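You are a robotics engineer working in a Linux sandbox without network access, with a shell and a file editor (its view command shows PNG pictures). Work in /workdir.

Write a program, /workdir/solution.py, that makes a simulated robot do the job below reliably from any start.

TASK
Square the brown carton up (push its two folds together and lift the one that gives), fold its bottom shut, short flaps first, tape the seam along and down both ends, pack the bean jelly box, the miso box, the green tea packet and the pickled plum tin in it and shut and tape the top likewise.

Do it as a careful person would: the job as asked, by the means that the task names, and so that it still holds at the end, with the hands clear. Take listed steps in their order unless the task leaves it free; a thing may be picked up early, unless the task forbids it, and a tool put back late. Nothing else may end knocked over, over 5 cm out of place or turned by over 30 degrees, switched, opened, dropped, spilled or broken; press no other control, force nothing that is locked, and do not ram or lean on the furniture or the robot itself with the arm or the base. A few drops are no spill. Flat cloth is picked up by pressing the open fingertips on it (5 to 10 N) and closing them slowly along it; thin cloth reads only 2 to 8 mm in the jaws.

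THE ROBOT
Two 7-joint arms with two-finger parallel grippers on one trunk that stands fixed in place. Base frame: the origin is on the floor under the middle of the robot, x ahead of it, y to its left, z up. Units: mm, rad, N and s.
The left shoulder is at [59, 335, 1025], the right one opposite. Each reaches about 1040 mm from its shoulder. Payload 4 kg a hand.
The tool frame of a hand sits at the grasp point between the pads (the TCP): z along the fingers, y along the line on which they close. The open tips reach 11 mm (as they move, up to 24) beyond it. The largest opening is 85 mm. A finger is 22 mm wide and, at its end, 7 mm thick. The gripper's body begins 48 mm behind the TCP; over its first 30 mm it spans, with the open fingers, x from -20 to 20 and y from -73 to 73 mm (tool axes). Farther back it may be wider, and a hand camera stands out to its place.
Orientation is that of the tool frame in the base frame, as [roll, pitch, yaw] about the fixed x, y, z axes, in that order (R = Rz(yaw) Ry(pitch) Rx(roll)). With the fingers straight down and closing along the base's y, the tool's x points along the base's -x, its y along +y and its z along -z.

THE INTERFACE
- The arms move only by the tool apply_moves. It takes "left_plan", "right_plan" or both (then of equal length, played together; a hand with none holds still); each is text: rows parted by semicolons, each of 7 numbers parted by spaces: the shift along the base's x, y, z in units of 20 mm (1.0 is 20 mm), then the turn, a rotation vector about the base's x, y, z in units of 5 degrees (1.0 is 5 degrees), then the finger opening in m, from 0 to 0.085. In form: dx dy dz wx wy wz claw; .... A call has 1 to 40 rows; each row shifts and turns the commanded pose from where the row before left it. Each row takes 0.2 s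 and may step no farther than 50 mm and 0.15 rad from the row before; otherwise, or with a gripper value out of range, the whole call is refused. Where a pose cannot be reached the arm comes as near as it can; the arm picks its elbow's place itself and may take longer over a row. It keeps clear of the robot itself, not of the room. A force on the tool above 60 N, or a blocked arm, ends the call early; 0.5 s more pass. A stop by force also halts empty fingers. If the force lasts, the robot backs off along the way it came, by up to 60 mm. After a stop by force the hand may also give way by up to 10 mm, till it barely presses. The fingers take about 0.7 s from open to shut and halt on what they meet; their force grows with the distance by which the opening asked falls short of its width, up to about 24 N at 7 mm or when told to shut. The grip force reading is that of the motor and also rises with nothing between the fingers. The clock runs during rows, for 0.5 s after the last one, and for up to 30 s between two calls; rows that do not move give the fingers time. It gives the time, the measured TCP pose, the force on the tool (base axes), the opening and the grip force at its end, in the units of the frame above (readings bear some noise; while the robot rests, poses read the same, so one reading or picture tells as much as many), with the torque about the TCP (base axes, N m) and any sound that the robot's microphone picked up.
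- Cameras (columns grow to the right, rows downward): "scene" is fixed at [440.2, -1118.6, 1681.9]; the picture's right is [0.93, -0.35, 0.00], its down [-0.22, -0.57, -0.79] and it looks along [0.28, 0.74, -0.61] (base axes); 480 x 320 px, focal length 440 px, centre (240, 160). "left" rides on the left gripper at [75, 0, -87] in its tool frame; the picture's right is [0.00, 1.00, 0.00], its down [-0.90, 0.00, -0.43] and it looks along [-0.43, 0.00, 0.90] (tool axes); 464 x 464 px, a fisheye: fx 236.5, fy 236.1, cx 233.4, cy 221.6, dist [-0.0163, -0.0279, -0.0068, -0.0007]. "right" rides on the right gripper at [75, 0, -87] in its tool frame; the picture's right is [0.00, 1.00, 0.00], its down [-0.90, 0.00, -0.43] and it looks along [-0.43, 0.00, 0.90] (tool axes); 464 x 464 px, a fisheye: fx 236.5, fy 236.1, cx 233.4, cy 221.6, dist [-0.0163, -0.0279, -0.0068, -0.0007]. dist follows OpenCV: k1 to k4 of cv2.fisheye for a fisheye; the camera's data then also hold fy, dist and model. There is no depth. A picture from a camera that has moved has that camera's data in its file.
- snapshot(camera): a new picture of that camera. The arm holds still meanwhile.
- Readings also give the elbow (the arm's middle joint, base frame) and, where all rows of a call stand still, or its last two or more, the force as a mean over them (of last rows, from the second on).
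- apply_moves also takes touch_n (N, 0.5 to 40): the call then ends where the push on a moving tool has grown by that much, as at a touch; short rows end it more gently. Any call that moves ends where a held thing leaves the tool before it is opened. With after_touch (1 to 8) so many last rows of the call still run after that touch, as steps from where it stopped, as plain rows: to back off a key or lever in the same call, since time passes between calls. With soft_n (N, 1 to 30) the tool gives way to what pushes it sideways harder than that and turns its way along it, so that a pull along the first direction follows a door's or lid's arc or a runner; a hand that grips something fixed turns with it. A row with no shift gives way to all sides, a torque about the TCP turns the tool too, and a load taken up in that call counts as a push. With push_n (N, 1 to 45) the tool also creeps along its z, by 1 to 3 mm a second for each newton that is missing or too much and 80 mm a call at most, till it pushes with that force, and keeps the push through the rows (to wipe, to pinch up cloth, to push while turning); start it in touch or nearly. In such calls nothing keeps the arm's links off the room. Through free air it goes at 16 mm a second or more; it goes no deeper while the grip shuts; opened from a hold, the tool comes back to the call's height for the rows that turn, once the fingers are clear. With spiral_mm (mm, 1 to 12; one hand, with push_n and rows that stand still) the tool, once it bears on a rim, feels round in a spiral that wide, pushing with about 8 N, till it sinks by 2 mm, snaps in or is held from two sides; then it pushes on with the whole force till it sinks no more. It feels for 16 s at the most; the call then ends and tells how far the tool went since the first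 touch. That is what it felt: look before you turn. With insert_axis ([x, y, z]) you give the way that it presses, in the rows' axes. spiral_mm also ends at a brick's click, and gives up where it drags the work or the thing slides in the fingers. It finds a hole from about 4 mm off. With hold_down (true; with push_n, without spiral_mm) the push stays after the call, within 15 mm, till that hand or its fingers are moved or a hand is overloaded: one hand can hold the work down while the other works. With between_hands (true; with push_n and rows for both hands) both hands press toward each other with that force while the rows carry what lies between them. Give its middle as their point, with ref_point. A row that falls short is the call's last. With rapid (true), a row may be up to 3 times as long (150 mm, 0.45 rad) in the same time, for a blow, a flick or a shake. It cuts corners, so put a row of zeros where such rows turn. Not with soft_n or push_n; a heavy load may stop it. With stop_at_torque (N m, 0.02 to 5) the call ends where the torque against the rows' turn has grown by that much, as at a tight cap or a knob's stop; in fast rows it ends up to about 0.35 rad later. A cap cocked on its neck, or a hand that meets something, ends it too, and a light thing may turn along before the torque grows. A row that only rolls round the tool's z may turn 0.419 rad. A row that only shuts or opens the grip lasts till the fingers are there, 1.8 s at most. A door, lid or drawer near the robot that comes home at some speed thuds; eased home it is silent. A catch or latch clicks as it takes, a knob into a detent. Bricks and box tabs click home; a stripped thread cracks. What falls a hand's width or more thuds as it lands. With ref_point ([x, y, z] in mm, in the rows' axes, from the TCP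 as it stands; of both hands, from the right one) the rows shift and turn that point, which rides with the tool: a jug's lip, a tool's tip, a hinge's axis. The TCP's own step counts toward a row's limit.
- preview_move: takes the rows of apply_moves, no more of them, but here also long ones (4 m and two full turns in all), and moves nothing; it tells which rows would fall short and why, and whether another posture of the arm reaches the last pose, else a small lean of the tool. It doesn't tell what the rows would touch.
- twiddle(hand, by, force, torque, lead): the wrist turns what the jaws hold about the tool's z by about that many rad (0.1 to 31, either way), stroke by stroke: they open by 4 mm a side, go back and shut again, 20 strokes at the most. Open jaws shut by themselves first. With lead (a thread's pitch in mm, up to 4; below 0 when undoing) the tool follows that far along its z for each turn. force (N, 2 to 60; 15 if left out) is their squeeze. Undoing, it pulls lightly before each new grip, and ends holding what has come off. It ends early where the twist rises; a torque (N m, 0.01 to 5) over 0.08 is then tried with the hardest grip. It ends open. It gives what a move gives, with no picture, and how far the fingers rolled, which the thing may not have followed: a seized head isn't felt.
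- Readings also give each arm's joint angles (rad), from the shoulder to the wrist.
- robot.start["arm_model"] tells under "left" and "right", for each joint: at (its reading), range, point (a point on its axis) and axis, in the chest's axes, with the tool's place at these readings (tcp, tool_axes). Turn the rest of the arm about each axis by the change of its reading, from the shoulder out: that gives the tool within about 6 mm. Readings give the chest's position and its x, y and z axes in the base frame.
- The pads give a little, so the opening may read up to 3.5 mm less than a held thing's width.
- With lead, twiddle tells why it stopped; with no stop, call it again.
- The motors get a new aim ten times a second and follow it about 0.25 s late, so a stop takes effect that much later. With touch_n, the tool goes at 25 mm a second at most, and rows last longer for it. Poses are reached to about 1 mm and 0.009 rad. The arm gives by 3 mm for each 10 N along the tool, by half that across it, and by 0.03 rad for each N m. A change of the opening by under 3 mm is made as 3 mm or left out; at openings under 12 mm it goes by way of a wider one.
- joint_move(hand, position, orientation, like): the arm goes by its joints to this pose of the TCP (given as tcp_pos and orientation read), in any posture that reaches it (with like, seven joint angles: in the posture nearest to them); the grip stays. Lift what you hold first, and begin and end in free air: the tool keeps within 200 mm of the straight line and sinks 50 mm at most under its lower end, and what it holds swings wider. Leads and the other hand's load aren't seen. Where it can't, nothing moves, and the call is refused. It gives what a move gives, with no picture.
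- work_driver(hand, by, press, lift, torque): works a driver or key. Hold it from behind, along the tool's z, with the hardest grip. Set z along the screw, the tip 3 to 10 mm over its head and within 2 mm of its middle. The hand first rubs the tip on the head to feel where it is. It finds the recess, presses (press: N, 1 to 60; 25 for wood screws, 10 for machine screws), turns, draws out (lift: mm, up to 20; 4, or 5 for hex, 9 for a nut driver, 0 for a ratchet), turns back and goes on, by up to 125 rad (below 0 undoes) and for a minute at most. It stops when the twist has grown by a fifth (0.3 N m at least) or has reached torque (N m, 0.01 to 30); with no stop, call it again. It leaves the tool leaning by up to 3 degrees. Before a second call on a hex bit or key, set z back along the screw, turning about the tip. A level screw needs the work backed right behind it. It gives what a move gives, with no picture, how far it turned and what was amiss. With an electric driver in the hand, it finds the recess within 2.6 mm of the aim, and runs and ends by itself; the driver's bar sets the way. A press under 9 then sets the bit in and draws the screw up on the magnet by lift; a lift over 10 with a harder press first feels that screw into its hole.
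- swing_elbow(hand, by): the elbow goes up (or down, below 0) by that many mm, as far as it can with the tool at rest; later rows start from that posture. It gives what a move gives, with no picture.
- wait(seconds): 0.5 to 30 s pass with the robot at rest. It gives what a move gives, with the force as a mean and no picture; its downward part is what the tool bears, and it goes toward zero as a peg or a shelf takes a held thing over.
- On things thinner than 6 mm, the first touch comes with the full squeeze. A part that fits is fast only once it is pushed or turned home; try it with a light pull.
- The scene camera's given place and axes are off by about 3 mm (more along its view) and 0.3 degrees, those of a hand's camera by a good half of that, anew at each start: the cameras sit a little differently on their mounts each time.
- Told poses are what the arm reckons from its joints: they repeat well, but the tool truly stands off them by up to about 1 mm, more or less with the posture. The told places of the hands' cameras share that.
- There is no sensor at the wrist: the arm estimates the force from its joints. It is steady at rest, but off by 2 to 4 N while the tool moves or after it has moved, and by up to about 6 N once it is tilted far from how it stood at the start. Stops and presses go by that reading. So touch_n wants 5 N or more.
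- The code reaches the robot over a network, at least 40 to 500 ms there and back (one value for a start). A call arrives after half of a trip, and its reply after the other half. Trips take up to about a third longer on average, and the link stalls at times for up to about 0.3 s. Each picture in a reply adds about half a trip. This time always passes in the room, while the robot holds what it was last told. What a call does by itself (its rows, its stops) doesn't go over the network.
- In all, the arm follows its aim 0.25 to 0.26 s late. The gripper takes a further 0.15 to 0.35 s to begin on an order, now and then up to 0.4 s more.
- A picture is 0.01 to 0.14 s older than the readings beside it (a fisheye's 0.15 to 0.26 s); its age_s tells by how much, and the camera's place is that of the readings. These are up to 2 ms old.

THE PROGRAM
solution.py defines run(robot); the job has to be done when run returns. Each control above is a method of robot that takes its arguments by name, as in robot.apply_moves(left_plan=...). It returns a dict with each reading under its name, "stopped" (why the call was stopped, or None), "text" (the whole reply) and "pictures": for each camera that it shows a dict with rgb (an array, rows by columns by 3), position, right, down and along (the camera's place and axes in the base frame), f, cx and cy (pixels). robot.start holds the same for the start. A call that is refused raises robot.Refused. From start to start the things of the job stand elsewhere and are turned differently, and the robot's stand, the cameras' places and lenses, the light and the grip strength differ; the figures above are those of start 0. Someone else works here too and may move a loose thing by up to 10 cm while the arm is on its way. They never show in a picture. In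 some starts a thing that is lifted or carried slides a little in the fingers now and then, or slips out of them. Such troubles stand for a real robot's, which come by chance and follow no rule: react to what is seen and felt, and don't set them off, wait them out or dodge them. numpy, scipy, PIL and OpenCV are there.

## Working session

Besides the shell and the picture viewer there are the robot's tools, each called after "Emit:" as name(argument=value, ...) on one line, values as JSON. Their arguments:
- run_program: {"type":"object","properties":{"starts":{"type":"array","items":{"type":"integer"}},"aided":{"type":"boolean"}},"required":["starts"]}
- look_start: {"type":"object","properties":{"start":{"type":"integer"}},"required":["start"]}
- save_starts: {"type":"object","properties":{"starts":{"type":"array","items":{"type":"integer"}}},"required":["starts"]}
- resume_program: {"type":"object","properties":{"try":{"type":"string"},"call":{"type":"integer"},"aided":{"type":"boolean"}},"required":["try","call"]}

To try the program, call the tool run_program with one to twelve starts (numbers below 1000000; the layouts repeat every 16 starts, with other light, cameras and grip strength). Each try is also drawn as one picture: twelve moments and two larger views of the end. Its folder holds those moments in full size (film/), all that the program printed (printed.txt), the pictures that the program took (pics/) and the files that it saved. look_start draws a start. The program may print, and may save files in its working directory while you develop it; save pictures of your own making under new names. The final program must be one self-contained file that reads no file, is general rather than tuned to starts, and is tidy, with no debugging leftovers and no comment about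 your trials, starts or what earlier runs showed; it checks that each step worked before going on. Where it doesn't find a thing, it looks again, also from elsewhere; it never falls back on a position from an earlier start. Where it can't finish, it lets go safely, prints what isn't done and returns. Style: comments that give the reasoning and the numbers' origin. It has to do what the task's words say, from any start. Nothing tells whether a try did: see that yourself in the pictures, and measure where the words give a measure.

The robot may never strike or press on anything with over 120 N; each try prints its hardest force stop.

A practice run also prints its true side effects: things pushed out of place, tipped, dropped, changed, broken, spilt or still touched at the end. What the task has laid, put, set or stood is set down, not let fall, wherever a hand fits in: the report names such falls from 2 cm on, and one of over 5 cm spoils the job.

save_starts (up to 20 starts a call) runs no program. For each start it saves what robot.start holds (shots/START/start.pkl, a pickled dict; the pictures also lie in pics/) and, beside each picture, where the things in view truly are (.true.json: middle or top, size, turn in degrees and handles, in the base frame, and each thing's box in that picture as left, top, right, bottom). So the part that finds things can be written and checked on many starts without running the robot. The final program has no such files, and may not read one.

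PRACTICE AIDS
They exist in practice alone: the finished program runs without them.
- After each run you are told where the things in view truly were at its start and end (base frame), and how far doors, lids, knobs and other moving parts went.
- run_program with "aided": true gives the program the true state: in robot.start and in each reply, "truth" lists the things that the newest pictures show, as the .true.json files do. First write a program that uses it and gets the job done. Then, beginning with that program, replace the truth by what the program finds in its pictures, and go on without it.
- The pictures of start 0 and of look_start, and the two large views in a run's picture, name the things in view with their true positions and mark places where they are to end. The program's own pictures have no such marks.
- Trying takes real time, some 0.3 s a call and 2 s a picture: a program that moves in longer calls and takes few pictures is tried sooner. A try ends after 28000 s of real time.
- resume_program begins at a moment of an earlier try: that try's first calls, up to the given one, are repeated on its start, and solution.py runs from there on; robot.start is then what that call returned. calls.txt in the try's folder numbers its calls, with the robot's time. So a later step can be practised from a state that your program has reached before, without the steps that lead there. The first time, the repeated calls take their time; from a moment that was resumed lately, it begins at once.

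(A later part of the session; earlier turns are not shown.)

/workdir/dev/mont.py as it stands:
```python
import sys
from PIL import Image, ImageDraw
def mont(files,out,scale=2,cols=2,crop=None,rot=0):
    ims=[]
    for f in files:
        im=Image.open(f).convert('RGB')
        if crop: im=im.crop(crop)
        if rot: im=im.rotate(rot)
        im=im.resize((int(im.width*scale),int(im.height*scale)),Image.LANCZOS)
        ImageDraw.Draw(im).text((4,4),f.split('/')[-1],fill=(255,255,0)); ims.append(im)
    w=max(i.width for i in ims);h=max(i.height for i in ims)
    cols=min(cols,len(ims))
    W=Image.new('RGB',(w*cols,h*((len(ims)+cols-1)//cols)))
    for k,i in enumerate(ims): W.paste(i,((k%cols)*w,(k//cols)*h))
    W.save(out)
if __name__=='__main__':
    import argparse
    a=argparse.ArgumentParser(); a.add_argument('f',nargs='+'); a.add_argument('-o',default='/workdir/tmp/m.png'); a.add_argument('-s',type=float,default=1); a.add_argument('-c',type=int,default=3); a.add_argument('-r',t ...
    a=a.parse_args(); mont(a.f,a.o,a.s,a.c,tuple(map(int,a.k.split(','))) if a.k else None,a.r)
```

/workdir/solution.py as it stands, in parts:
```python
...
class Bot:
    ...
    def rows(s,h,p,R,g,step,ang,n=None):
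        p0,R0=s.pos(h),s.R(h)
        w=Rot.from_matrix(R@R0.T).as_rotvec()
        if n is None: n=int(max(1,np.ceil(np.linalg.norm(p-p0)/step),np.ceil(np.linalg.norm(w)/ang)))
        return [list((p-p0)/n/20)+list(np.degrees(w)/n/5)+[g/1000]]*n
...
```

View /workdir/tmp/m.png

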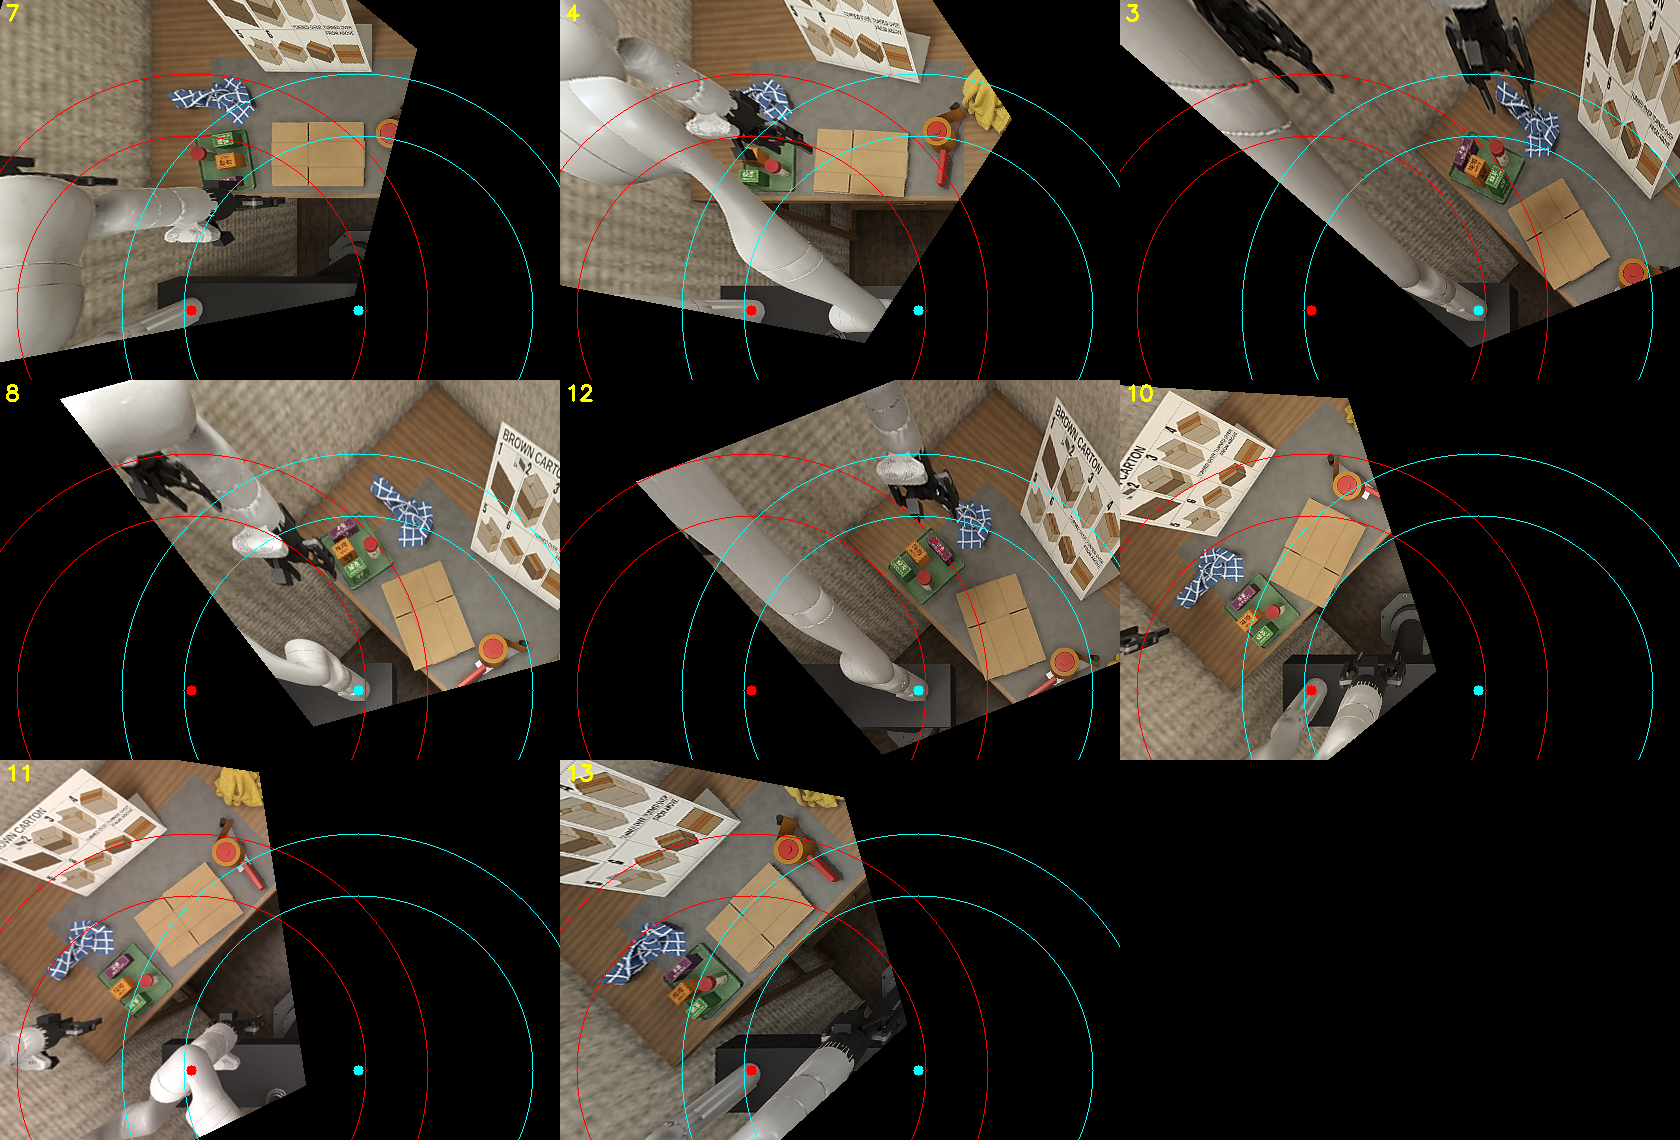

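```bash
cd /workdir; cat > dev/base.py <<'EOF'
import numpy as np, cv2, json, time, pickle
from scipy.spatial.transform import Rotation as Rot
np.set_printoptions(precision=1, suppress=True, linewidth=200)
def A(*a): return np.array(a, float)
def unit(v): v=np.asarray(v,float); return v/np.linalg.norm(v)
def frame(z, y):
    z=unit(z); y=unit(np.asarray(y,float)-z*np.dot(y,z)); return np.column_stack([np.cross(y,z),y,z])
def framex(z, x):
    z=unit(z); x=unit(np.asarray(x,float)-z*np.dot(x,z)); return np.column_stack([x,np.cross(z,x),z])
def rot(axis,deg): return Rot.from_rotvec(unit(axis)*np.radians(deg)).as_matrix()
X,Y,Z=np.eye(3)
DOWN=frame([0,0,-1],[0,1,0])
HANDS=('left','right')
class Bot:
    def __init__(s, robot):
        s.r=robot; s.last=robot.start; s.T={}
        s.grip={h:min(85,max(0,robot.start[h+'_finger_gap'])) for h in HANDS}
        for h in HANDS:
            if s.grip[h]<2 or robot.start[h+'_finger_force']>10: s.grip[h]=0
        s.cmd={h:(s.pos(h),s.R(h)) for h in HANDS}
    def pos(s,h): return np.array(s.last[h+'_tcp_pos'],float)
    def R(s,h): return Rot.from_euler('xyz',s.last[h+'_orientation']).as_matrix()
    def F(s,h): return np.array(s.last[h+'_force'],float)
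    def go(s,left=None,right=None,step=40,ang=.13,quiet=False,**kw):
        "each hand: list of (p,R,g) way points, same length"
        W={h:(w if isinstance(w,list) else [w]) for h,w in(('left',left),('right',right)) if w is not None}
        cur={h:s.cmd[h] for h in W}; rows={h:[] for h in W}; poses={h:[] for h in W}
        for k in range(max(len(w) for w in W.values())):
            seg={};n=1
            for h,w in W.items():
                p,R,g=(tuple(w[min(k,len(w)-1)])+(None,None))[:3]
                p=cur[h][0] if p is None else np.asarray(p,float); R=cur[h][1] if R is None else R
                if g is not None: s.grip[h]=g
                rv=Rot.from_matrix(R@cur[h][1].T).as_rotvec(); d=p-cur[h][0]
                n=max(n,int(np.ceil(np.linalg.norm(d)/step-1e-6)),int(np.ceil(np.linalg.norm(rv)/ang-1e-6)))
                seg[h]=(d,rv,s.grip[h]); cur[h]=(p,R)
            for h,(d,rv,g) in seg.items():
                rows[h]+=[list(d/n/20)+list(np.degrees(rv)/n/5)+[g/1000]]*n
        N=len(next(iter(rows.values())))
        for i in range(0,N,40):
            s.last=s.r.apply_moves(**{h+'_plan':';'.join(' '.join('%.5f'%v for v in r) for r in rr[i:i+40]) for h,rr in rows.items()},**kw)
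            if s.last['stopped']: break
        for h in W:
            free=not s.last['stopped'] and not any(k in kw for k in('push_n','soft_n'))
            s.cmd[h]=cur[h] if free and np.linalg.norm(cur[h][0]-s.pos(h))<12 else (s.pos(h),s.R(h))
            if not quiet: print('%5.1f'%s.last['clock'],h[0].upper(),cur[h][0],'err',s.pos(h)-cur[h][0],'%.1fdeg'%np.degrees(Rot.from_matrix(s.R(h)@cur[h][1].T).magnitude()),'F',s.F(h),'gap',s.last[h+'_finger_gap'],s.last[h+'_finger_force'],s.last['stopped'] or '',s.extra())
        return s.last
    def extra(s):
        known=('clock','left_','right_','chest','left joints','right joints')
        return ' | '.join(l for l in s.last['text'].split('\n') if not l.startswith(known))
    def snap(s,cam='scene'):
        r=s.r.snapshot(camera=cam)
        for t in r.get('truth',[]): s.T[t['name']]=t
        s.cur={t['name']:t for t in r.get('truth',[])}
        return r['pictures'][cam]
    def show(s,tag='',cam=None):
        if cam: s.snap(cam); T=s.cur
        else: T={t['name']:t for t in s.last.get('truth',[])}
        o=[]
        for n,t in T.items():
            if 'now' in t: o.append('%s=%g'%(''.join(w[:2] for w in n.split()[2:]),t['now']))
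            elif n in('brown carton','red tape gun'): o.append('%s %s yaw %g tilt %g'%(n.split()[-1],t['centre'],t['yaw'],t['tilt']))
        print('   ##',tag,' '.join(o))
    def wait(s,t):
        s.last=s.r.wait(seconds=t); return s.last
EOF
cat > dev/mk.sh <<'EOF'
#!/bin/bash
# usage: mk.sh  (body on stdin)
cd /workdir; cat dev/base.py > solution.py; cat >> solution.py; python3 -m py_compile solution.py
EOF
chmod +x dev/mk.sh; dev/mk.sh <<'EOF'
def run(robot):
    b=Bot(robot)
    zl=unit([0.35,-0.1,-1]); zr=unit([0.2,0.1,-1])
    RL=frame(zl,Y); RR=frame(zr,Y)
    b.go(left=(A(680,28,800)-zl*22,RL,0),right=(A(680,-388,800)-zr*22,RR,0))
    b.show('a','left')
    b.go(left=(A(680,28,730)-zl*22,),touch_n=6,step=5)
    b.go(right=(A(680,-388,730)-zr*22,),touch_n=6,step=5)
    print(b.last['text'])
    b.wait(1); print(b.F('left'),b.F('right'),b.pos('left'),b.pos('right'))
    # does the command keep its lead over the measured pose?
    b.go(right=(b.pos('right')-Z*5,))
    for k in range(3): b.go(right=(None,))
    b.go(right=(b.cmd['right'][0]+Z*5,))
    b.go(right=(b.cmd['right'][0]+Z*2,),left=(b.cmd['left'][0]+Z*2,))
    b.go(right=(b.cmd['right'][0]+Z*1,),left=(b.cmd['left'][0]+Z*1,))
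    b.show('b','right')
    b.go(left=(b.cmd['left'][0]-Y*17,),step=5)
    b.go(right=(b.cmd['right'][0]+Y*30,),step=3,touch_n=8)
    b.show('c','right')
    p=b.cmd['right'][0]
    for a in (4,8,12,16,20,30,40,50,60):
        q=p+Y*(150*(1-np.cos(np.radians(a)))+2)+Z*150*np.sin(np.radians(a))
        b.go(right=(q,),step=5); print(b.F('left')); b.show(a)
    b.show('d','scene'); b.snap('left'); b.snap('right')
EOF
```

```text
(no output)
```

Emit:
run_program(starts=[7], aided=true)

```text
start 7: the program ran to its end; ended at 36 s after 28 calls; force stops 0; side effects: carton left is still touched; carton back is still touched; picture: runs/004_start7/film.png
truly, at the start (base frame, mm): brown carton middle [680.0, -105.0, 742.0], turned -90.0 degrees; bean jelly box middle [564.0, 171.0, 758.0], turned 100.0 degrees; brown carton inside top [635.0, -105.0, 818.0], turned -90.0 degrees; miso box middle [648.0, 145.0, 764.0], turned 100.0 degrees; green tea packet middle [729.0, 159.0, 762.0], turned 100.0 degrees; pickled plum tin middle [675.0, 247.0, 765.0], turned 100.0 degrees; brown carton back bottom flap middle [591.0, -255.0, 751.0], turned to 0.0 degrees (shut 90.0, open 0.0); brown carton front bottom flap middle [591.0, -105.0, 742.0], turned to 0.0 degrees (shut 90.0, open 0.0); green tray middle [645.0, 185.0, 747.0], turned 100.0 degrees; brown carton left bottom flap middle [595.0, -70.0, 748.0], turned to 0.0 degrees (shut 90.0, open 0.0); brown carton back wall middle [680.0, -255.0, 751.0], turned to 178.0 degrees (shut 90.0, open 0.0); brown carton right wall middle [680.0, -290.0, 744.0], turned to 2.0 degrees (shut 90.0, open 0.0); brown carton left wall middle [680.0, -70.0, 748.0], turned to 2.0 degrees (shut 90.0, open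 0.0); brown carton back top flap middle [769.0, -255.0, 751.0], turned to 0.0 degrees (shut 90.0, open 0.0); brown carton front top flap middle [769.0, -105.0, 742.0], turned to 0.0 degrees (shut 90.0, open 0.0); brown carton left top flap middle [765.0, -70.0, 748.0], turned to 0.0 degrees (shut 90.0, open 0.0)
truly, at the end (base frame, mm): brown carton middle [686.0, -68.0, 782.0], turned -90.0 degrees; bean jelly box middle [564.0, 171.0, 758.0], turned 100.0 degrees; brown carton inside top [641.0, -40.0, 853.0], turned -90.0 degrees; miso box middle [648.0, 145.0, 764.0], turned 100.0 degrees; green tea packet middle [729.0, 159.0, 762.0], turned 100.0 degrees; pickled plum tin middle [675.0, 247.0, 765.0], turned 100.0 degrees; brown carton left wall middle [686.0, -32.0, 775.0], turned to 2.1 degrees (shut 90.0, open 0.0); brown carton right wall middle [686.0, -239.0, 852.0], turned to 2.1 degrees (shut 90.0, open 0.0); brown carton left bottom flap middle [601.0, -33.0, 775.0], turned to 0.0 degrees (shut 90.0, open 0.0); brown carton left top flap middle [771.0, -32.0, 775.0], turned to 0.0 degrees (shut 90.0, open 0.0); brown carton right bottom flap middle [601.0, -239.0, 852.0], turned to -0.0 degrees (shut 90.0, open 0.0); brown carton back wall middle [686.0, -204.0, 846.0], turned to 177.9 degrees (shut 90.0, open 0.0); brown carton right top flap middle [771.0, -238.0, 852.0], turned to -0.0 degrees (shut 90.0, open 0.0); brown carton front bottom flap middle [597.0, -68.0, 782.0], turned to 0.0 degrees (shut 90.0, open 0.0); green tray middle [645.0, 185.0, 747.0], turned 100.0 degrees; brown carton back bottom flap middle [597.0, -204.0, 846.0], turned to 0.0 degrees (shut 90.0, open 0.0)
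truly, parts that move: brown carton back bottom flap turns from 90 (shut) to 0 (open) degrees: 0 at the start, 0 to 0 on the way, 0 at the end; brown carton front bottom flap turns from 90 (shut) to 0 (open) degrees: 0 at the start, 0 to 0 on the way, 0 at the end; brown carton left bottom flap turns from 90 (shut) to 0 (open) degrees: 0 at the start, 0 to 0 on the way, 0 at the end; brown carton back wall turns from 90 (shut) to 0 (open) degrees: 178 at the start, 177.9 to 178 on the way, 177.9 at the end; brown carton right wall turns from 90 (shut) to 0 (open) degrees: 2 at the start, 2 to 2.1 on the way, 2.1 at the end; brown carton left wall turns from 90 (shut) to 0 (open) degrees: 2 at the start, 2 to 2.1 on the way, 2.1 at the end; brown carton back top flap turns from 90 (shut) to 0 (open) degrees: 0 at the start, 0 to 0 on the way, 0 at the end; brown carton front top flap turns from 90 (shut) to 0 (open) degrees: 0 at the start, 0 to 0 on the way, -0 at the end
 F [-0.4 -2.4  0. ] gap 0.0 22.0  
[ 0.8  3.1 -0.7]
   ## 8 carton [681.0, -98.0, 748.0] yaw -90 tilt 3 lewa=2 riwa=2 lebofl=0 ribofl=-0 letofl=0 bawa=178 gun [715.0, -490.0, 769.0] yaw 0 tilt 0 frbofl=0 babofl=0 frtofl=0
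 24.4 R [ 676.2 -366.7  799.9] err [ 0.5 -1.5  0.4] 0.3deg F [-3.1 -1.9 -0.2] gap 0.0 21.6  
[ 0.5  3.4 -0.9]
   ## 12 carton [681.0, -98.0, 751.0] yaw -90 tilt 5 lewa=2 riwa=2 lebofl=0 ribofl=-0 letofl=0 bawa=178 gun [715.0, -490.0, 769.0] yaw 0 tilt 0 frbofl=0 babofl=0 frtofl=0
 25.7 R [ 676.2 -364.2  810. ] err [ 0.1 -2.6 -0. ] 0.4deg F [ 0.5 -4.1 -0.5] gap 0.0 21.5  
[ 0.5  3.8 -0.7]
   ## 16 carton [681.0, -97.0, 754.0] yaw -90 tilt 6 lewa=2 riwa=2 lebofl=0 ribofl=-0 letofl=0 bawa=178 gun [715.0, -490.0, 769.0] yaw 0 tilt 0 frbofl=0 babofl=0 frtofl=0
 26.9 R [ 676.2 -361.   820. ] err [ 0.4 -3.1  0.5] 0.4deg F [-2.7 -5.7 -0.9] gap 0.0 21.5  
[ 0.7  4.5 -0.6]
   ## 20 carton [681.0, -96.0, 757.0] yaw -90 tilt 8 lewa=2 riwa=2 lebofl=0 ribofl=-0 letofl=0 bawa=178 frbofl=0 gun [715.0, -490.0, 769.0] yaw 0 tilt 0 frtofl=0 babofl=0
 28.7 R [ 676.2 -349.9  843.7] err [ 0.6 -7.1  0.3] 0.4deg F [-2.3 -9.9 -0.4] gap 0.0 21.5  
[-0.2  7.4 -0.6]
   ## 30 carton [682.0, -92.0, 764.0] yaw -90 tilt 12 lewa=2.1 riwa=2.1 lebofl=0 letofl=0 ribofl=-0 bawa=177.9 frbofl=0 frtofl=0 babofl=0 batofl=0
 30.6 R [ 676.2 -334.9  865.1] err [  1.1 -11.    2.4] 0.8deg F [ -2.6 -14.7   3.2] gap 0.0 21.5  
[-0.4 10.5 -0.2]
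   ## 40 carton [683.0, -86.0, 771.0] yaw -90 tilt 15 lewa=2.1 riwa=2.1 lebofl=0 letofl=0 ribofl=-0 bawa=177.9 frbofl=0 frtofl=0 babofl=0 batofl=0
 32.4 R [ 676.2 -316.4  883.6] err [  1.7 -17.    4.9] 1.3deg F [ -2.6 -21.2   6.6] gap 0.0 22.0  
[-0.3 15.4  1.2]
   ## 50 carton [683.0, -79.0, 777.0] yaw -90 tilt 19 lewa=2.1 riwa=2.1 lebofl=0 letofl=0 ribofl=-0 bawa=177.9 frbofl=0 frtofl=0 babofl=0 batofl=0
 35.1 R [ 676.2 -295.   898.6] err [  5.3 -21.5   6.9] 2.5deg F [-2.6 -2.5 -0.2] gap 0.0 21.7 stopped in row 8 (right hand): the arm was blocked (hand on something outside); the commanded pose is now the measured one stops so far: 1 | stopped in row 8 (right hand): the arm was blocked (hand on something outside); the commanded pose is now the measured one
[ 0.5  2.2 -1.8]
   ## 60 carton [686.0, -67.0, 782.0] yaw -90 tilt 22 lewa=2.1 riwa=2.1 lebofl=0 letofl=0 ribofl=-0 bawa=177.9 frbofl=0 frtofl=0 babofl=0
   ## d carton [686.0, -68.0, 782.0] yaw -90 tilt 22 lewa=2.1 riwa=2.1 lebofl=0 letofl=0 ribofl=-0 bawa=177.9 ritofl=-0 frbofl=0 frtofl=-0
```

```bash
cd /workdir; head -52 runs/004_start7/printed.txt | cut -c1-260 | grep -v -E '^(left_|right_|chest)'; python3 dev/mont.py runs/004_start7/pics/0{02_left,13_right,16_right,26_scene,27_left,28_right}.png -s 1.3 -c 3; ls runs/004_start7/pics/*.png
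```

```text
  2.2 L [672.8  30.1 820.7] err [ 0.  -0.1 -0.8] 0.3deg F [-0.1  0.3 -1. ] gap 0.0 22.0  
  2.2 R [ 675.7 -390.1  821.5] err [ 1.2  0.1 -0.8] 0.3deg F [-2.7  0.6  1.9] gap 0.0 21.9  
   ## a carton [680.0, -105.0, 742.0] yaw -90 tilt 0 lewa=2 gun [715.0, -490.0, 769.0] yaw 0 tilt 0 riwa=2 lebofl=0 bawa=178 letofl=0 babofl=0 frbofl=0 batofl=0
  5.6 L [672.8  30.1 750.7] err [ 0.  -1.  15.6] 0.1deg F [ 0.   0.7 -0.4] gap 0.0 21.5 stopped in row 13 (left hand): the force on the tool changed by as much as was asked; the commanded pose now lies on the row's line, as far along as the tool got stopped in
  8.9 R [ 675.7 -390.1  751.5] err [ 0.1 -0.8 14.3] 0.2deg F [-2.8  1.2  2.3] gap 0.0 21.9 stopped in row 14 (right hand): the force on the tool changed by as much as was asked; the commanded pose now lies on the row's line, as far along as the tool got stoppe
clock: 8.9
right joints allow a turn about the tool's z of: [6.283, -0.524]
stopped in row 14 (right hand): the force on the tool changed by as much as was asked; the commanded pose now lies on the row's line, as far along as the tool got
[ 0.2  0.7 -0.4] [-2.5  1.2  1.6] [672.8  30.1 766.2] [ 675.8 -390.9  765.8]
 11.4 R [ 675.8 -390.9  760.8] err [0.1 0.  4.8] 0.1deg F [-5.5  1.5  8.8] gap 0.0 21.6  
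 12.2 R [ 675.8 -390.9  760.8] err [0.2 0.  4.8] 0.0deg F [-5.3  1.4  9. ] gap 0.0 21.9  
 13.1 R [ 675.8 -390.9  760.8] err [0.2 0.  4.8] 0.0deg F [-5.3  1.3  9.1] gap 0.0 21.6  
 13.9 R [ 675.8 -390.9  760.8] err [0.2 0.  4.8] 0.0deg F [-5.4  1.5  9. ] gap 0.0 22.2  
 14.7 R [ 675.8 -390.9  765.8] err [0.2 0.  0. ] 0.1deg F [-2.3  1.4  2. ] gap 0.0 21.9  
 15.5 L [672.8  29.1 768.3] err [0.1 0.9 0.3] 0.1deg F [ 0.7  0.2 -1.3] gap 0.0 21.9  
 15.5 R [ 675.8 -390.9  767.8] err [ 0.  -0.2 -0.5] 0.0deg F [-1.   0.5 -0.9] gap 0.0 21.4  
 16.4 L [672.8  29.1 769.3] err [0.2 0.8 0. ] 0.1deg F [ 0.  -0.2 -1.2] gap 0.0 21.8  
 16.4 R [ 675.8 -390.9  768.8] err [ 0.  -0.1  0. ] 0.0deg F [ 0.4  0.3 -0.8] gap 0.0 21.4  
   ## b carton [680.0, -105.0, 742.0] yaw -90 tilt 0 lewa=2 riwa=2 gun [715.0, -490.0, 769.0] yaw 0 tilt 0 lebofl=0 ribofl=-0 bawa=178 letofl=0 frbofl=0 babofl=0
 18.0 L [672.8  12.1 769.3] err [0.2 1.1 0. ] 0.1deg F [ 0.7  0.6 -1.6] gap 0.0 21.6  
 20.6 R [ 675.8 -360.9  768.8] err [  0.4 -11.1  -0.1] 0.5deg F [-1.  -2.6 -0.2] gap 0.0 21.8 stopped in row 10 (right hand): the force on the tool changed by as much as was asked; the commanded pose now lies on the row's line, as far along as the tool got sto
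   ## c carton [681.0, -100.0, 742.0] yaw -90 tilt 0 lewa=2 riwa=2 lebofl=0 ribofl=-0 bawa=178 letofl=0 gun [715.0, -490.0, 769.0] yaw 0 tilt 0 frbofl=0 babofl=0 frtofl=0
 22.0 R [ 676.2 -369.6  779.2] err [-0.4 -1.  -0.5] 0.4deg F [-3.4 -4.5 -0.3] gap 0.0 22.0  
[ 0.7  2.7 -1. ]
   ## 4 carton [681.0, -98.0, 745.0] yaw -90 tilt 1 lewa=2 riwa=2 lebofl=0 ribofl=-0 bawa=178 letofl=0 gun [715.0, -490.0, 769.0] yaw 0 tilt 0 frbofl=0 babofl=0 frtofl=0
 23.2 R [ 676.2 -368.5  789.6] err [ 0.2 -0.8  0. ] 0.4deg F [-0.4 -2.4  0. ] gap 0.0 22.0  
[ 0.8  3.1 -0.7]
   ## 8 carton [681.0, -98.0, 748.0] yaw -90 tilt 3 lewa=2 riwa=2 lebofl=0 ribofl=-0 letofl=0 bawa=178 gun [715.0, -490.0, 769.0] yaw 0 tilt 0 frbofl=0 babofl=0 frtofl=0
 24.4 R [ 676.2 -366.7  799.9] err [ 0.5 -1.5  0.4] 0.3deg F [-3.1 -1.9 -0.2] gap 0.0 21.6  
[ 0.5  3.4 -0.9]
   ## 12 carton [681.0, -98.0, 751.0] yaw -90 tilt 5 lewa=2 riwa=2 lebofl=0 ribofl=-0 letofl=0 bawa=178 gun [715.0, -490.0, 769.0] yaw 0 tilt 0 frbofl=0 babofl=0 frtofl=0
 25.7 R [ 676.2 -364.2  810. ] err [ 0.1 -2.6 -0. ] 0.4deg F [ 0.5 -4.1 -0.5] gap 0.0 21.5  
[ 0.5  3.8 -0.7]
   ## 16 carton [681.0, -97.0, 754.0] yaw -90 tilt 6 lewa=2 riwa=2 lebofl=0 ribofl=-0 letofl=0 bawa=178 gun [715.0, -490.0, 769.0] yaw 0 tilt 0 frbofl=0 babofl=0 frtofl=0
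runs/004_start7/pics/000_left.png
runs/004_start7/pics/000_right.png
runs/004_start7/pics/000_scene.png
runs/004_start7/pics/002_left.png
runs/004_start7/pics/015_right.png
runs/004_start7/pics/019_right.png
runs/004_start7/pics/032_scene.png
runs/004_start7/pics/033_left.png
runs/004_start7/pics/034_right.pngTraceback (most recent call last):
  File "/workdir/dev/mont.py", line 19, in <module>
    a=a.parse_args(); mont(a.f,a.o,a.s,a.c,tuple(map(int,a.k.split(','))) if a.k else None,a.r)
                      ~~~~^^^^^^^^^^^^^^^^^^^^^^^^^^^^^^^^^^^^^^^^^^^^^^^^^^^^^^^^^^^^^^^^^^^^^
  File "/workdir/dev/mont.py", line 6, in mont
    im=Image.open(f).convert('RGB')
       ~~~~~~~~~~^^^
    fp = builtins.open(filename, "rb")
FileNotFoundError: [Errno 2] No such file or directory: 'runs/004_start7/pics/013_right.png'
```

```bash
cd /workdir; python3 dev/mont.py runs/004_start7/pics/0{02_left,15_right,19_right,32_scene,33_left,34_right}.png -s 1.3 -c 3
```

```text
(no output)
```

View /workdir/tmp/m.png

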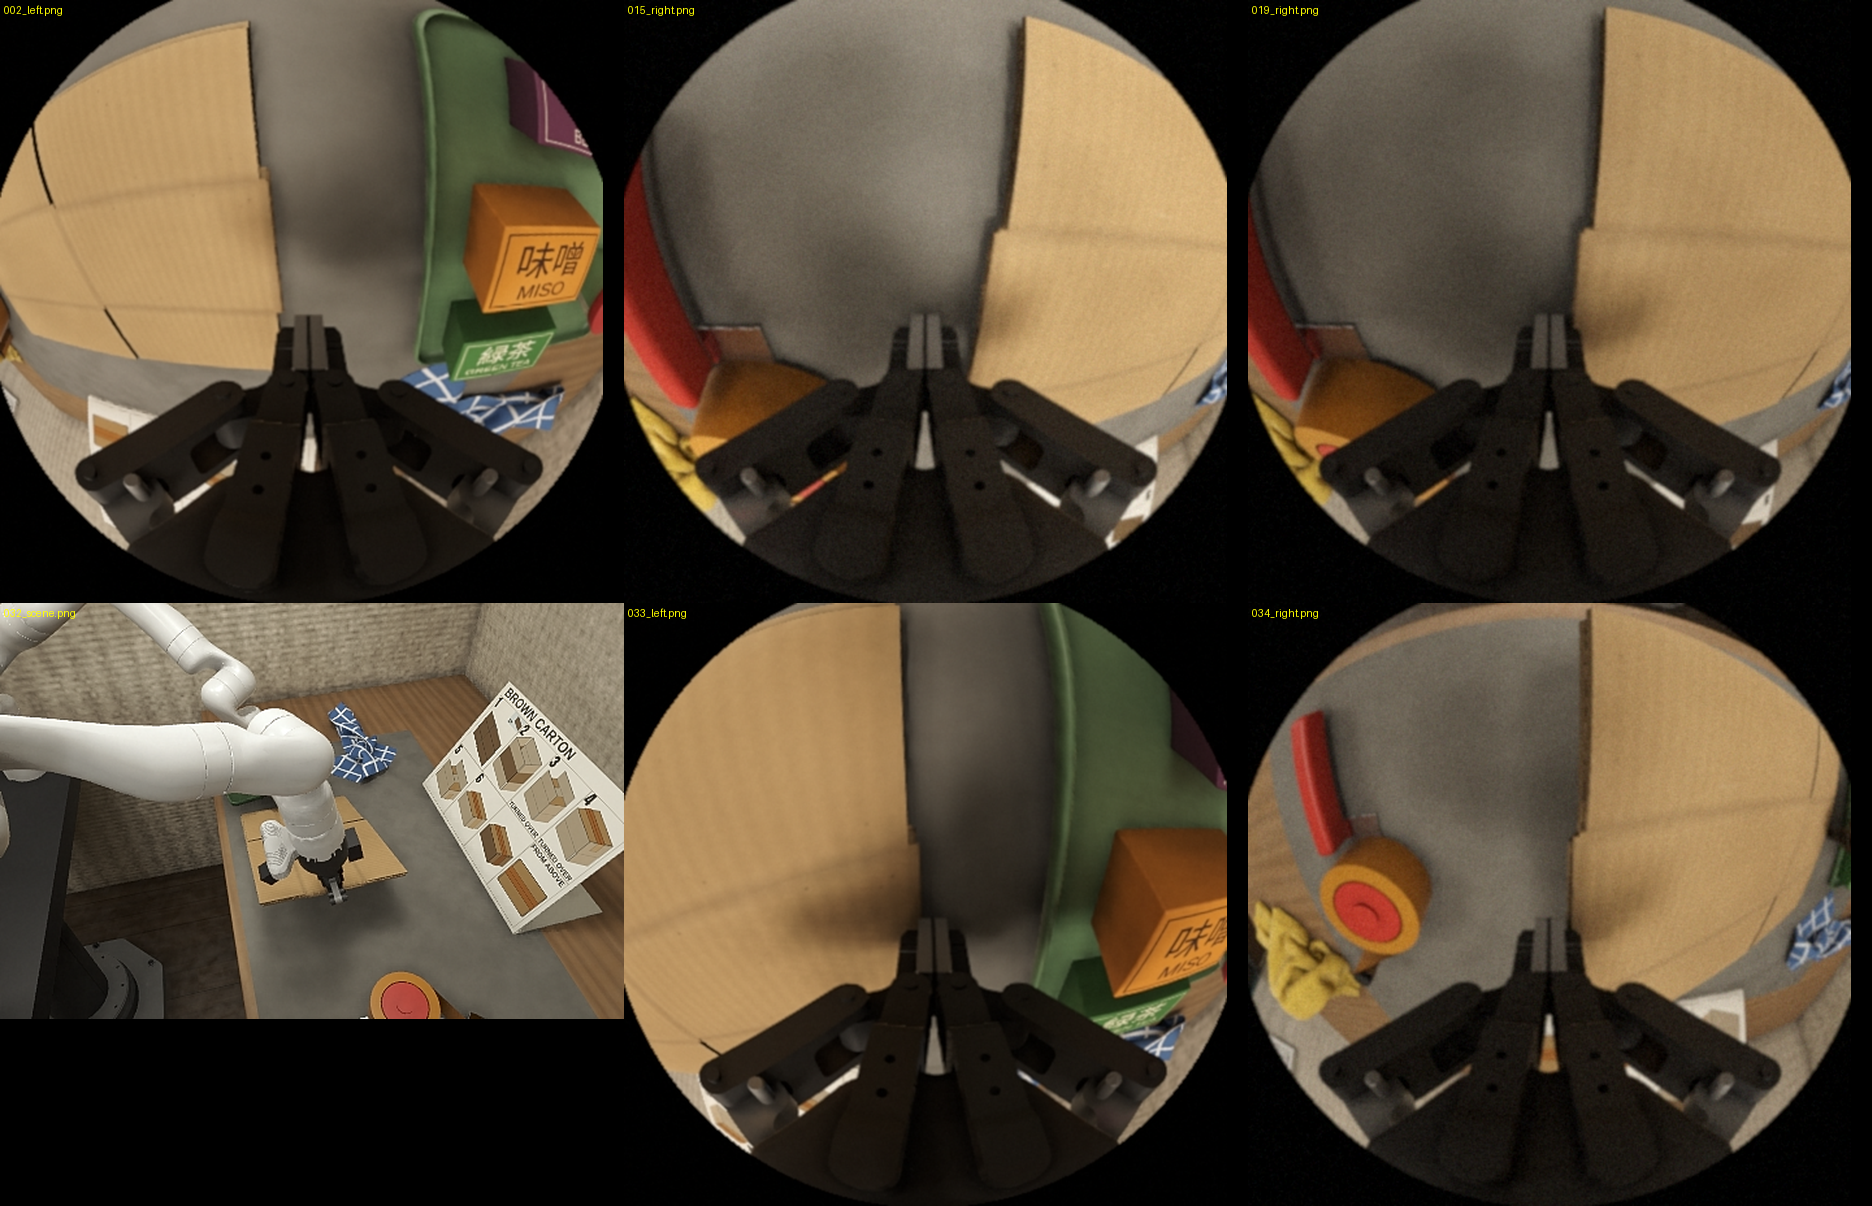

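```bash
cd /workdir; sed -i "s/s.last\['stopped'\] or '',s.extra())/s.extra()[:150])/" dev/base.py; dev/mk.sh <<'EOF'
def run(robot):
    b=Bot(robot)
    zl=unit([0.35,0,-1]); zr=unit([0.2,0,-1])
    RL=frame(zl,Y); RR=frame(zr,Y)
    b.go(left=(A(680,22,800)-zl*24,RL,0),right=(A(680,-382,800)-zr*24,RR,0))
    b.snap('left')
    b.go(left=(A(680,22,744.5)-zl*24,),right=(A(680,-382,743)-zr*24,),step=10)
    b.go(left=(b.cmd['left'][0]-Y*10,),right=(b.cmd['right'][0]+Y*10,),step=3)
    b.show('c')
    for f in (10,20,30,38,45):
        b.go(left=[(None,)]*8,right=[(None,)]*8,push_n=f,between_hands=True)
        b.show(f)
    for k in range(3):
        b.go(left=[(None,)]*5,right=[(b.cmd['right'][0]+Z*(i+1),) for i in range(5)],push_n=45,between_hands=True)
        b.show(f)
    b.show('d','scene'); b.snap('left'); b.snap('right')
EOF
```

```text
(no output)
```

Emit:
run_program(starts=[7], aided=true)

```text
start 7: the program ran to its end; ended at 26 s after 15 calls; force stops 0; side effects: carton is still touched; carton left is still touched; carton back is still touched; picture: runs/005_start7/film.png
truly, at the start (base frame, mm): brown carton middle [680.0, -105.0, 742.0], turned -90.0 degrees; bean jelly box middle [564.0, 171.0, 758.0], turned 100.0 degrees; brown carton inside top [635.0, -105.0, 818.0], turned -90.0 degrees; miso box middle [648.0, 145.0, 764.0], turned 100.0 degrees; green tea packet middle [729.0, 159.0, 762.0], turned 100.0 degrees; pickled plum tin middle [675.0, 247.0, 765.0], turned 100.0 degrees; brown carton back bottom flap middle [591.0, -255.0, 751.0], turned to 0.0 degrees (shut 90.0, open 0.0); brown carton front bottom flap middle [591.0, -105.0, 742.0], turned to 0.0 degrees (shut 90.0, open 0.0); green tray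 middle [645.0, 185.0, 747.0], turned 100.0 degrees; brown carton left bottom flap middle [595.0, -70.0, 748.0], turned to 0.0 degrees (shut 90.0, open 0.0); brown carton back wall middle [680.0, -255.0, 751.0], turned to 178.0 degrees (shut 90.0, open 0.0); brown carton right wall middle [680.0, -290.0, 744.0], turned to 2.0 degrees (shut 90.0, open 0.0); brown carton left wall middle [680.0, -70.0, 748.0], turned to 2.0 degrees (shut 90.0, open 0.0); brown carton back top flap middle [769.0, -255.0, 751.0], turned to 0.0 degrees (shut 90.0, open 0.0); brown carton front top flap middle [769.0, -105.0, 742.0], turned to 0.0 degrees (shut 90.0, open 0.0); brown carton left top flap middle [765.0, -70.0, 748.0], turned to 0.0 degrees (shut 90.0, open 0.0)
truly, at the end (base frame, mm): bean jelly box middle [564.0, 171.0, 758.0], turned 100.0 degrees; miso box middle [648.0, 145.0, 764.0], turned 100.0 degrees; green tea packet middle [729.0, 159.0, 762.0], turned 100.0 degrees; pickled plum tin middle [675.0, 247.0, 765.0], turned 100.0 degrees; brown carton left wall middle [693.0, -51.0, 751.0], turned to 2.1 degrees (shut 90.0, open 0.0); brown carton left bottom flap middle [608.0, -47.0, 751.0], turned to 0.0 degrees (shut 90.0, open 0.0); brown carton left top flap middle [777.0, -54.0, 751.0], turned to 0.0 degrees (shut 90.0, open 0.0); brown carton right bottom flap middle [598.0, -267.0, 754.0], turned to -0.0 degrees (shut 90.0, open 0.0); brown carton back wall middle [685.0, -235.0, 759.0], turned to 177.9 degrees (shut 90.0, open 0.0); brown carton front bottom flap middle [602.0, -82.0, 745.0], turned to 0.0 degrees (shut 90.0, open 0.0); brown carton front top flap middle [780.0, -90.0, 745.0], turned to 0.1 degrees (shut 90.0, open 0.0); brown carton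 back bottom flap middle [596.0, -231.0, 759.0], turned to 0.0 degrees (shut 90.0, open 0.0); red tape gun middle [715.0, -490.0, 769.0], turned 0.0 degrees; brown carton back top flap middle [773.0, -239.0, 759.0], turned to 0.0 degrees (shut 90.0, open 0.0); green tray middle [645.0, 185.0, 747.0], turned 100.0 degrees; tea towel middle [895.0, 233.0, 757.0], its own corners [[934.0, 361.0, 741.0], [906.0, 268.0, 741.0], [786.0, 141.0, 741.0], [999.0, 177.0, 741.0]], 30% lying open
truly, parts that move: brown carton back bottom flap turns from 90 (shut) to 0 (open) degrees: 0 at the start, 0 to 0 on the way, 0 at the end; brown carton front bottom flap turns from 90 (shut) to 0 (open) degrees: 0 at the start, 0 to 0 on the way, 0 at the end; brown carton left bottom flap turns from 90 (shut) to 0 (open) degrees: 0 at the start, 0 to 0 on the way, 0 at the end; brown carton back wall turns from 90 (shut) to 0 (open) degrees: 178 at the start, 177.9 to 178 on the way, 177.9 at the end; brown carton right wall turns from 90 (shut) to 0 (open) degrees: 2 at the start, 2 to 2.1 on the way, 2.1 at the end; brown carton left wall turns from 90 (shut) to 0 (open) degrees: 2 at the start, 2 to 2.1 on the way, 2.1 at the end; brown carton back top flap turns from 90 (shut) to 0 (open) degrees: 0 at the start, 0 to 0 on the way, 0 at the end; brown carton front top flap turns from 90 (shut) to 0 (open) degrees: 0 at the start, 0 to 0.1 on the way, 0.1 at the end
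r: 1 | stopped in row 8 (left hand): the arm was blocked (hand on something outside); the commanded pose is now the measured one
   ## 38 carton [683.0, -96.0, 742.0] yaw -91 tilt 0 lewa=2 riwa=2 lebofl=0 bawa=178 letofl=0 gun [715.0, -490.0, 769.0] yaw 0 tilt 0 frbofl=0 babofl=0 frtofl=0 batofl=0
 19.6 L [676.9  18.1 767.2] err [3.4 3.5 0.9] 5.6deg F [-0.3  1.   0.8] gap 0.0 21.6 stops so far: 2 | stopped in row 8 (left hand): the arm was blocked (hand on something outside); the commanded pose is now the measured one
 19.6 R [ 675.3 -367.   767.6] err [0.1 6.3 0.4] 3.1deg F [-3.5 -2.2  1.2] gap 0.0 21.5 stops so far: 2 | stopped in row 8 (left hand): the arm was blocked (hand on something outside); the commanded pose is now the measured one
   ## 45 carton [686.0, -90.0, 742.0] yaw -91 tilt 0 lewa=2 riwa=2 lebofl=0 letofl=0 bawa=178 frbofl=0 gun [715.0, -490.0, 769.0] yaw 0 tilt 0 babofl=0 frtofl=0 batofl=0
 21.2 L [680.3  21.6 768.1] err [ 5.8 -1.6 -0.1] 2.6deg F [-1.2 31.6  5.1] gap 0.0 21.5 stops so far: 2
 21.2 R [ 675.4 -360.7  773. ] err [-1.   0.8 -1.2] 2.3deg F [ -4.7 -31.4  -1.1] gap 0.0 21.3 stops so far: 2
   ## 45 carton [690.0, -90.0, 743.0] yaw -92 tilt 1 lewa=2 riwa=2 lebofl=0 letofl=0 bawa=178 frbofl=0 gun [715.0, -490.0, 769.0] yaw 0 tilt 0 babofl=0 frtofl=0 batofl=0
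 23.3 L [686.1  20.  768. ] err [-3.1  4.1  0.8] 3.5deg F [0.  1.6 0.9] gap 0.0 21.8 stops so far: 3 | stopped in row 5 (left hand): the arm was blocked (hand on something outside); the commanded pose is now the measured one
 23.3 R [ 674.4 -359.9  776.8] err [-0.3  4.6 -0.9] 1.3deg F [-1.2 -2.5 -0.4] gap 0.0 21.4 stops so far: 3 | stopped in row 5 (left hand): the arm was blocked (hand on something outside); the commanded pose is now the measured one
   ## 45 carton [687.0, -86.0, 744.0] yaw -92 tilt 1 lewa=2.1 riwa=2.1 lebofl=0 letofl=0 bawa=177.9 frbofl=0 gun [715.0, -490.0, 769.0] yaw 0 tilt 0 babofl=0 frtofl=0.1 batofl=0
 24.9 L [683.   24.1 768.8] err [ 5.7 -3.9  0.3] 2.4deg F [-0.4 29.9  3.8] gap 0.0 21.6 stops so far: 3
 24.9 R [ 674.1 -355.3  780.9] err [-0.2  1.3 -0.3] 2.3deg F [ -4.  -33.1   1.4] gap 0.0 21.3 stops so far: 3
   ## 45 carton [691.0, -86.0, 745.0] yaw -93 tilt 2 lewa=2.1 riwa=2.1 lebofl=0 letofl=0 bawa=177.9 frbofl=0 frtofl=0.1 babofl=0 gun [715.0, -490.0, 769.0] yaw 0 tilt 0 batofl=0
   ## d carton [691.0, -86.0, 745.0] yaw -93 tilt 2 lewa=2.1 lebofl=0 letofl=0 bawa=177.9 frbofl=0 frtofl=0.1 babofl=0 gun [715.0, -490.0, 769.0] yaw 0 tilt 0 batofl=0
```

```bash
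cd /workdir; cat > dev/last.sh <<'EOF'
#!/bin/bash
ls -d /workdir/runs/* | tail -${1:-1} | head -1
EOF
chmod +x dev/last.sh; cut -c1-200 $(dev/last.sh)/printed.txt
```

```text
  3.2 L [672.1  22.  822.7] err [1.  0.3 0.6] 0.3deg F [-0.5  0.4 -1.3] gap 0.0 22.0 
  3.2 R [ 675.3 -382.   823.5] err [ 0.   1.3 -0.4] 0.2deg F [-3.1 -0.2  0. ] gap 0.0 21.9 
  6.0 L [672.1  22.  767.2] err [ 0.4 -0.6 -0.2] 0.3deg F [ 1.1  0.6 -1.1] gap 0.0 21.7 
  6.0 R [ 675.3 -382.   766.5] err [ 0.3  0.1 -0.4] 0.2deg F [-2.9 -0.6  1.5] gap 0.0 21.2 
  7.4 L [672.1  12.  767.2] err [1.1 2.1 0.1] 0.5deg F [0.9 3.3 0.2] gap 0.0 21.7 
  7.4 R [ 675.3 -372.   766.5] err [ 0.3 -1.7 -0. ] 0.2deg F [-2.8 -3.3  0.8] gap 0.0 21.9 
   ## c carton [681.0, -102.0, 742.0] yaw -90 tilt 0 lewa=2 riwa=2 lebofl=0 bawa=178 letofl=0 gun [715.0, -490.0, 769.0] yaw 0 tilt 0 frbofl=0 babofl=0 frtofl=0 batofl=0
  9.6 L [672.1  12.  767.2] err [2.7 1.8 0. ] 1.4deg F [-0.8 10.1  2.1] gap 0.0 21.3 
  9.6 R [ 675.3 -372.   766.5] err [-0.2 -1.2  0.1] 0.8deg F [ -1.9 -10.2   1.3] gap 0.0 21.2 
   ## 10 carton [682.0, -101.0, 742.0] yaw -90 tilt 0 lewa=2 riwa=2 lebofl=0 bawa=178 letofl=0 gun [715.0, -490.0, 769.0] yaw 0 tilt 0 frbofl=0 babofl=0 frtofl=0 batofl=0
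 11.9 L [674.8  13.8 767.2] err [ 1.9 -1.1  0. ] 0.8deg F [-1.5 20.2  2.9] gap 0.0 21.3 
 11.9 R [ 675.1 -373.2  766.6] err [0.1 0.1 0.3] 0.7deg F [ -0.3 -19.7   0.4] gap 0.0 21.2 
   ## 20 carton [683.0, -101.0, 742.0] yaw -91 tilt 0 lewa=2 riwa=2 lebofl=0 bawa=178 letofl=0 gun [715.0, -490.0, 769.0] yaw 0 tilt 0 frbofl=0 babofl=0 frtofl=0 batofl=0
 14.1 L [676.7  12.7 767.2] err [ 1.9 -0.7 -0.1] 1.0deg F [-1.9 29.5  5.9] gap 0.0 21.4 
 14.1 R [ 675.2 -373.1  766.9] err [-0.3  0.3  0. ] 0.9deg F [ -1.3 -30.1   0.9] gap 0.0 21.8 
   ## 30 carton [684.0, -102.0, 742.0] yaw -91 tilt 0 lewa=2 riwa=2 lebofl=0 bawa=178 letofl=0 gun [715.0, -490.0, 769.0] yaw 0 tilt 0 frbofl=0 babofl=0 frtofl=0 batofl=0
 16.8 L [678.6  12.  767.1] err [-1.7  6.1  0.1] 3.5deg F [0.6 0.9 0.2] gap 0.0 22.1 stops so far: 1 | stopped in row 8 (left hand): the arm was blocked (hand on something outside); the commanded pose
 16.8 R [ 674.9 -372.8  766.9] err [0.4 5.8 0.7] 0.9deg F [-2.8 -0.5 -0.9] gap 0.0 21.8 stops so far: 1 | stopped in row 8 (left hand): the arm was blocked (hand on something outside); the commanded p
   ## 38 carton [683.0, -96.0, 742.0] yaw -91 tilt 0 lewa=2 riwa=2 lebofl=0 bawa=178 letofl=0 gun [715.0, -490.0, 769.0] yaw 0 tilt 0 frbofl=0 babofl=0 frtofl=0 batofl=0
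 19.6 L [676.9  18.1 767.2] err [3.4 3.5 0.9] 5.6deg F [-0.3  1.   0.8] gap 0.0 21.6 stops so far: 2 | stopped in row 8 (left hand): the arm was blocked (hand on something outside); the commanded pose
 19.6 R [ 675.3 -367.   767.6] err [0.1 6.3 0.4] 3.1deg F [-3.5 -2.2  1.2] gap 0.0 21.5 stops so far: 2 | stopped in row 8 (left hand): the arm was blocked (hand on something outside); the commanded p
   ## 45 carton [686.0, -90.0, 742.0] yaw -91 tilt 0 lewa=2 riwa=2 lebofl=0 letofl=0 bawa=178 frbofl=0 gun [715.0, -490.0, 769.0] yaw 0 tilt 0 babofl=0 frtofl=0 batofl=0
 21.2 L [680.3  21.6 768.1] err [ 5.8 -1.6 -0.1] 2.6deg F [-1.2 31.6  5.1] gap 0.0 21.5 stops so far: 2
 21.2 R [ 675.4 -360.7  773. ] err [-1.   0.8 -1.2] 2.3deg F [ -4.7 -31.4  -1.1] gap 0.0 21.3 stops so far: 2
   ## 45 carton [690.0, -90.0, 743.0] yaw -92 tilt 1 lewa=2 riwa=2 lebofl=0 letofl=0 bawa=178 frbofl=0 gun [715.0, -490.0, 769.0] yaw 0 tilt 0 babofl=0 frtofl=0 batofl=0
 23.3 L [686.1  20.  768. ] err [-3.1  4.1  0.8] 3.5deg F [0.  1.6 0.9] gap 0.0 21.8 stops so far: 3 | stopped in row 5 (left hand): the arm was blocked (hand on something outside); the commanded pose
 23.3 R [ 674.4 -359.9  776.8] err [-0.3  4.6 -0.9] 1.3deg F [-1.2 -2.5 -0.4] gap 0.0 21.4 stops so far: 3 | stopped in row 5 (left hand): the arm was blocked (hand on something outside); the commande
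   ## 45 carton [687.0, -86.0, 744.0] yaw -92 tilt 1 lewa=2.1 riwa=2.1 lebofl=0 letofl=0 bawa=177.9 frbofl=0 gun [715.0, -490.0, 769.0] yaw 0 tilt 0 babofl=0 frtofl=0.1 batofl=0
 24.9 L [683.   24.1 768.8] err [ 5.7 -3.9  0.3] 2.4deg F [-0.4 29.9  3.8] gap 0.0 21.6 stops so far: 3
 24.9 R [ 674.1 -355.3  780.9] err [-0.2  1.3 -0.3] 2.3deg F [ -4.  -33.1   1.4] gap 0.0 21.3 stops so far: 3
   ## 45 carton [691.0, -86.0, 745.0] yaw -93 tilt 2 lewa=2.1 riwa=2.1 lebofl=0 letofl=0 bawa=177.9 frbofl=0 frtofl=0.1 babofl=0 gun [715.0, -490.0, 769.0] yaw 0 tilt 0 batofl=0
   ## d carton [691.0, -86.0, 745.0] yaw -93 tilt 2 lewa=2.1 lebofl=0 letofl=0 bawa=177.9 frbofl=0 frtofl=0.1 babofl=0 gun [715.0, -490.0, 769.0] yaw 0 tilt 0 batofl=0
```

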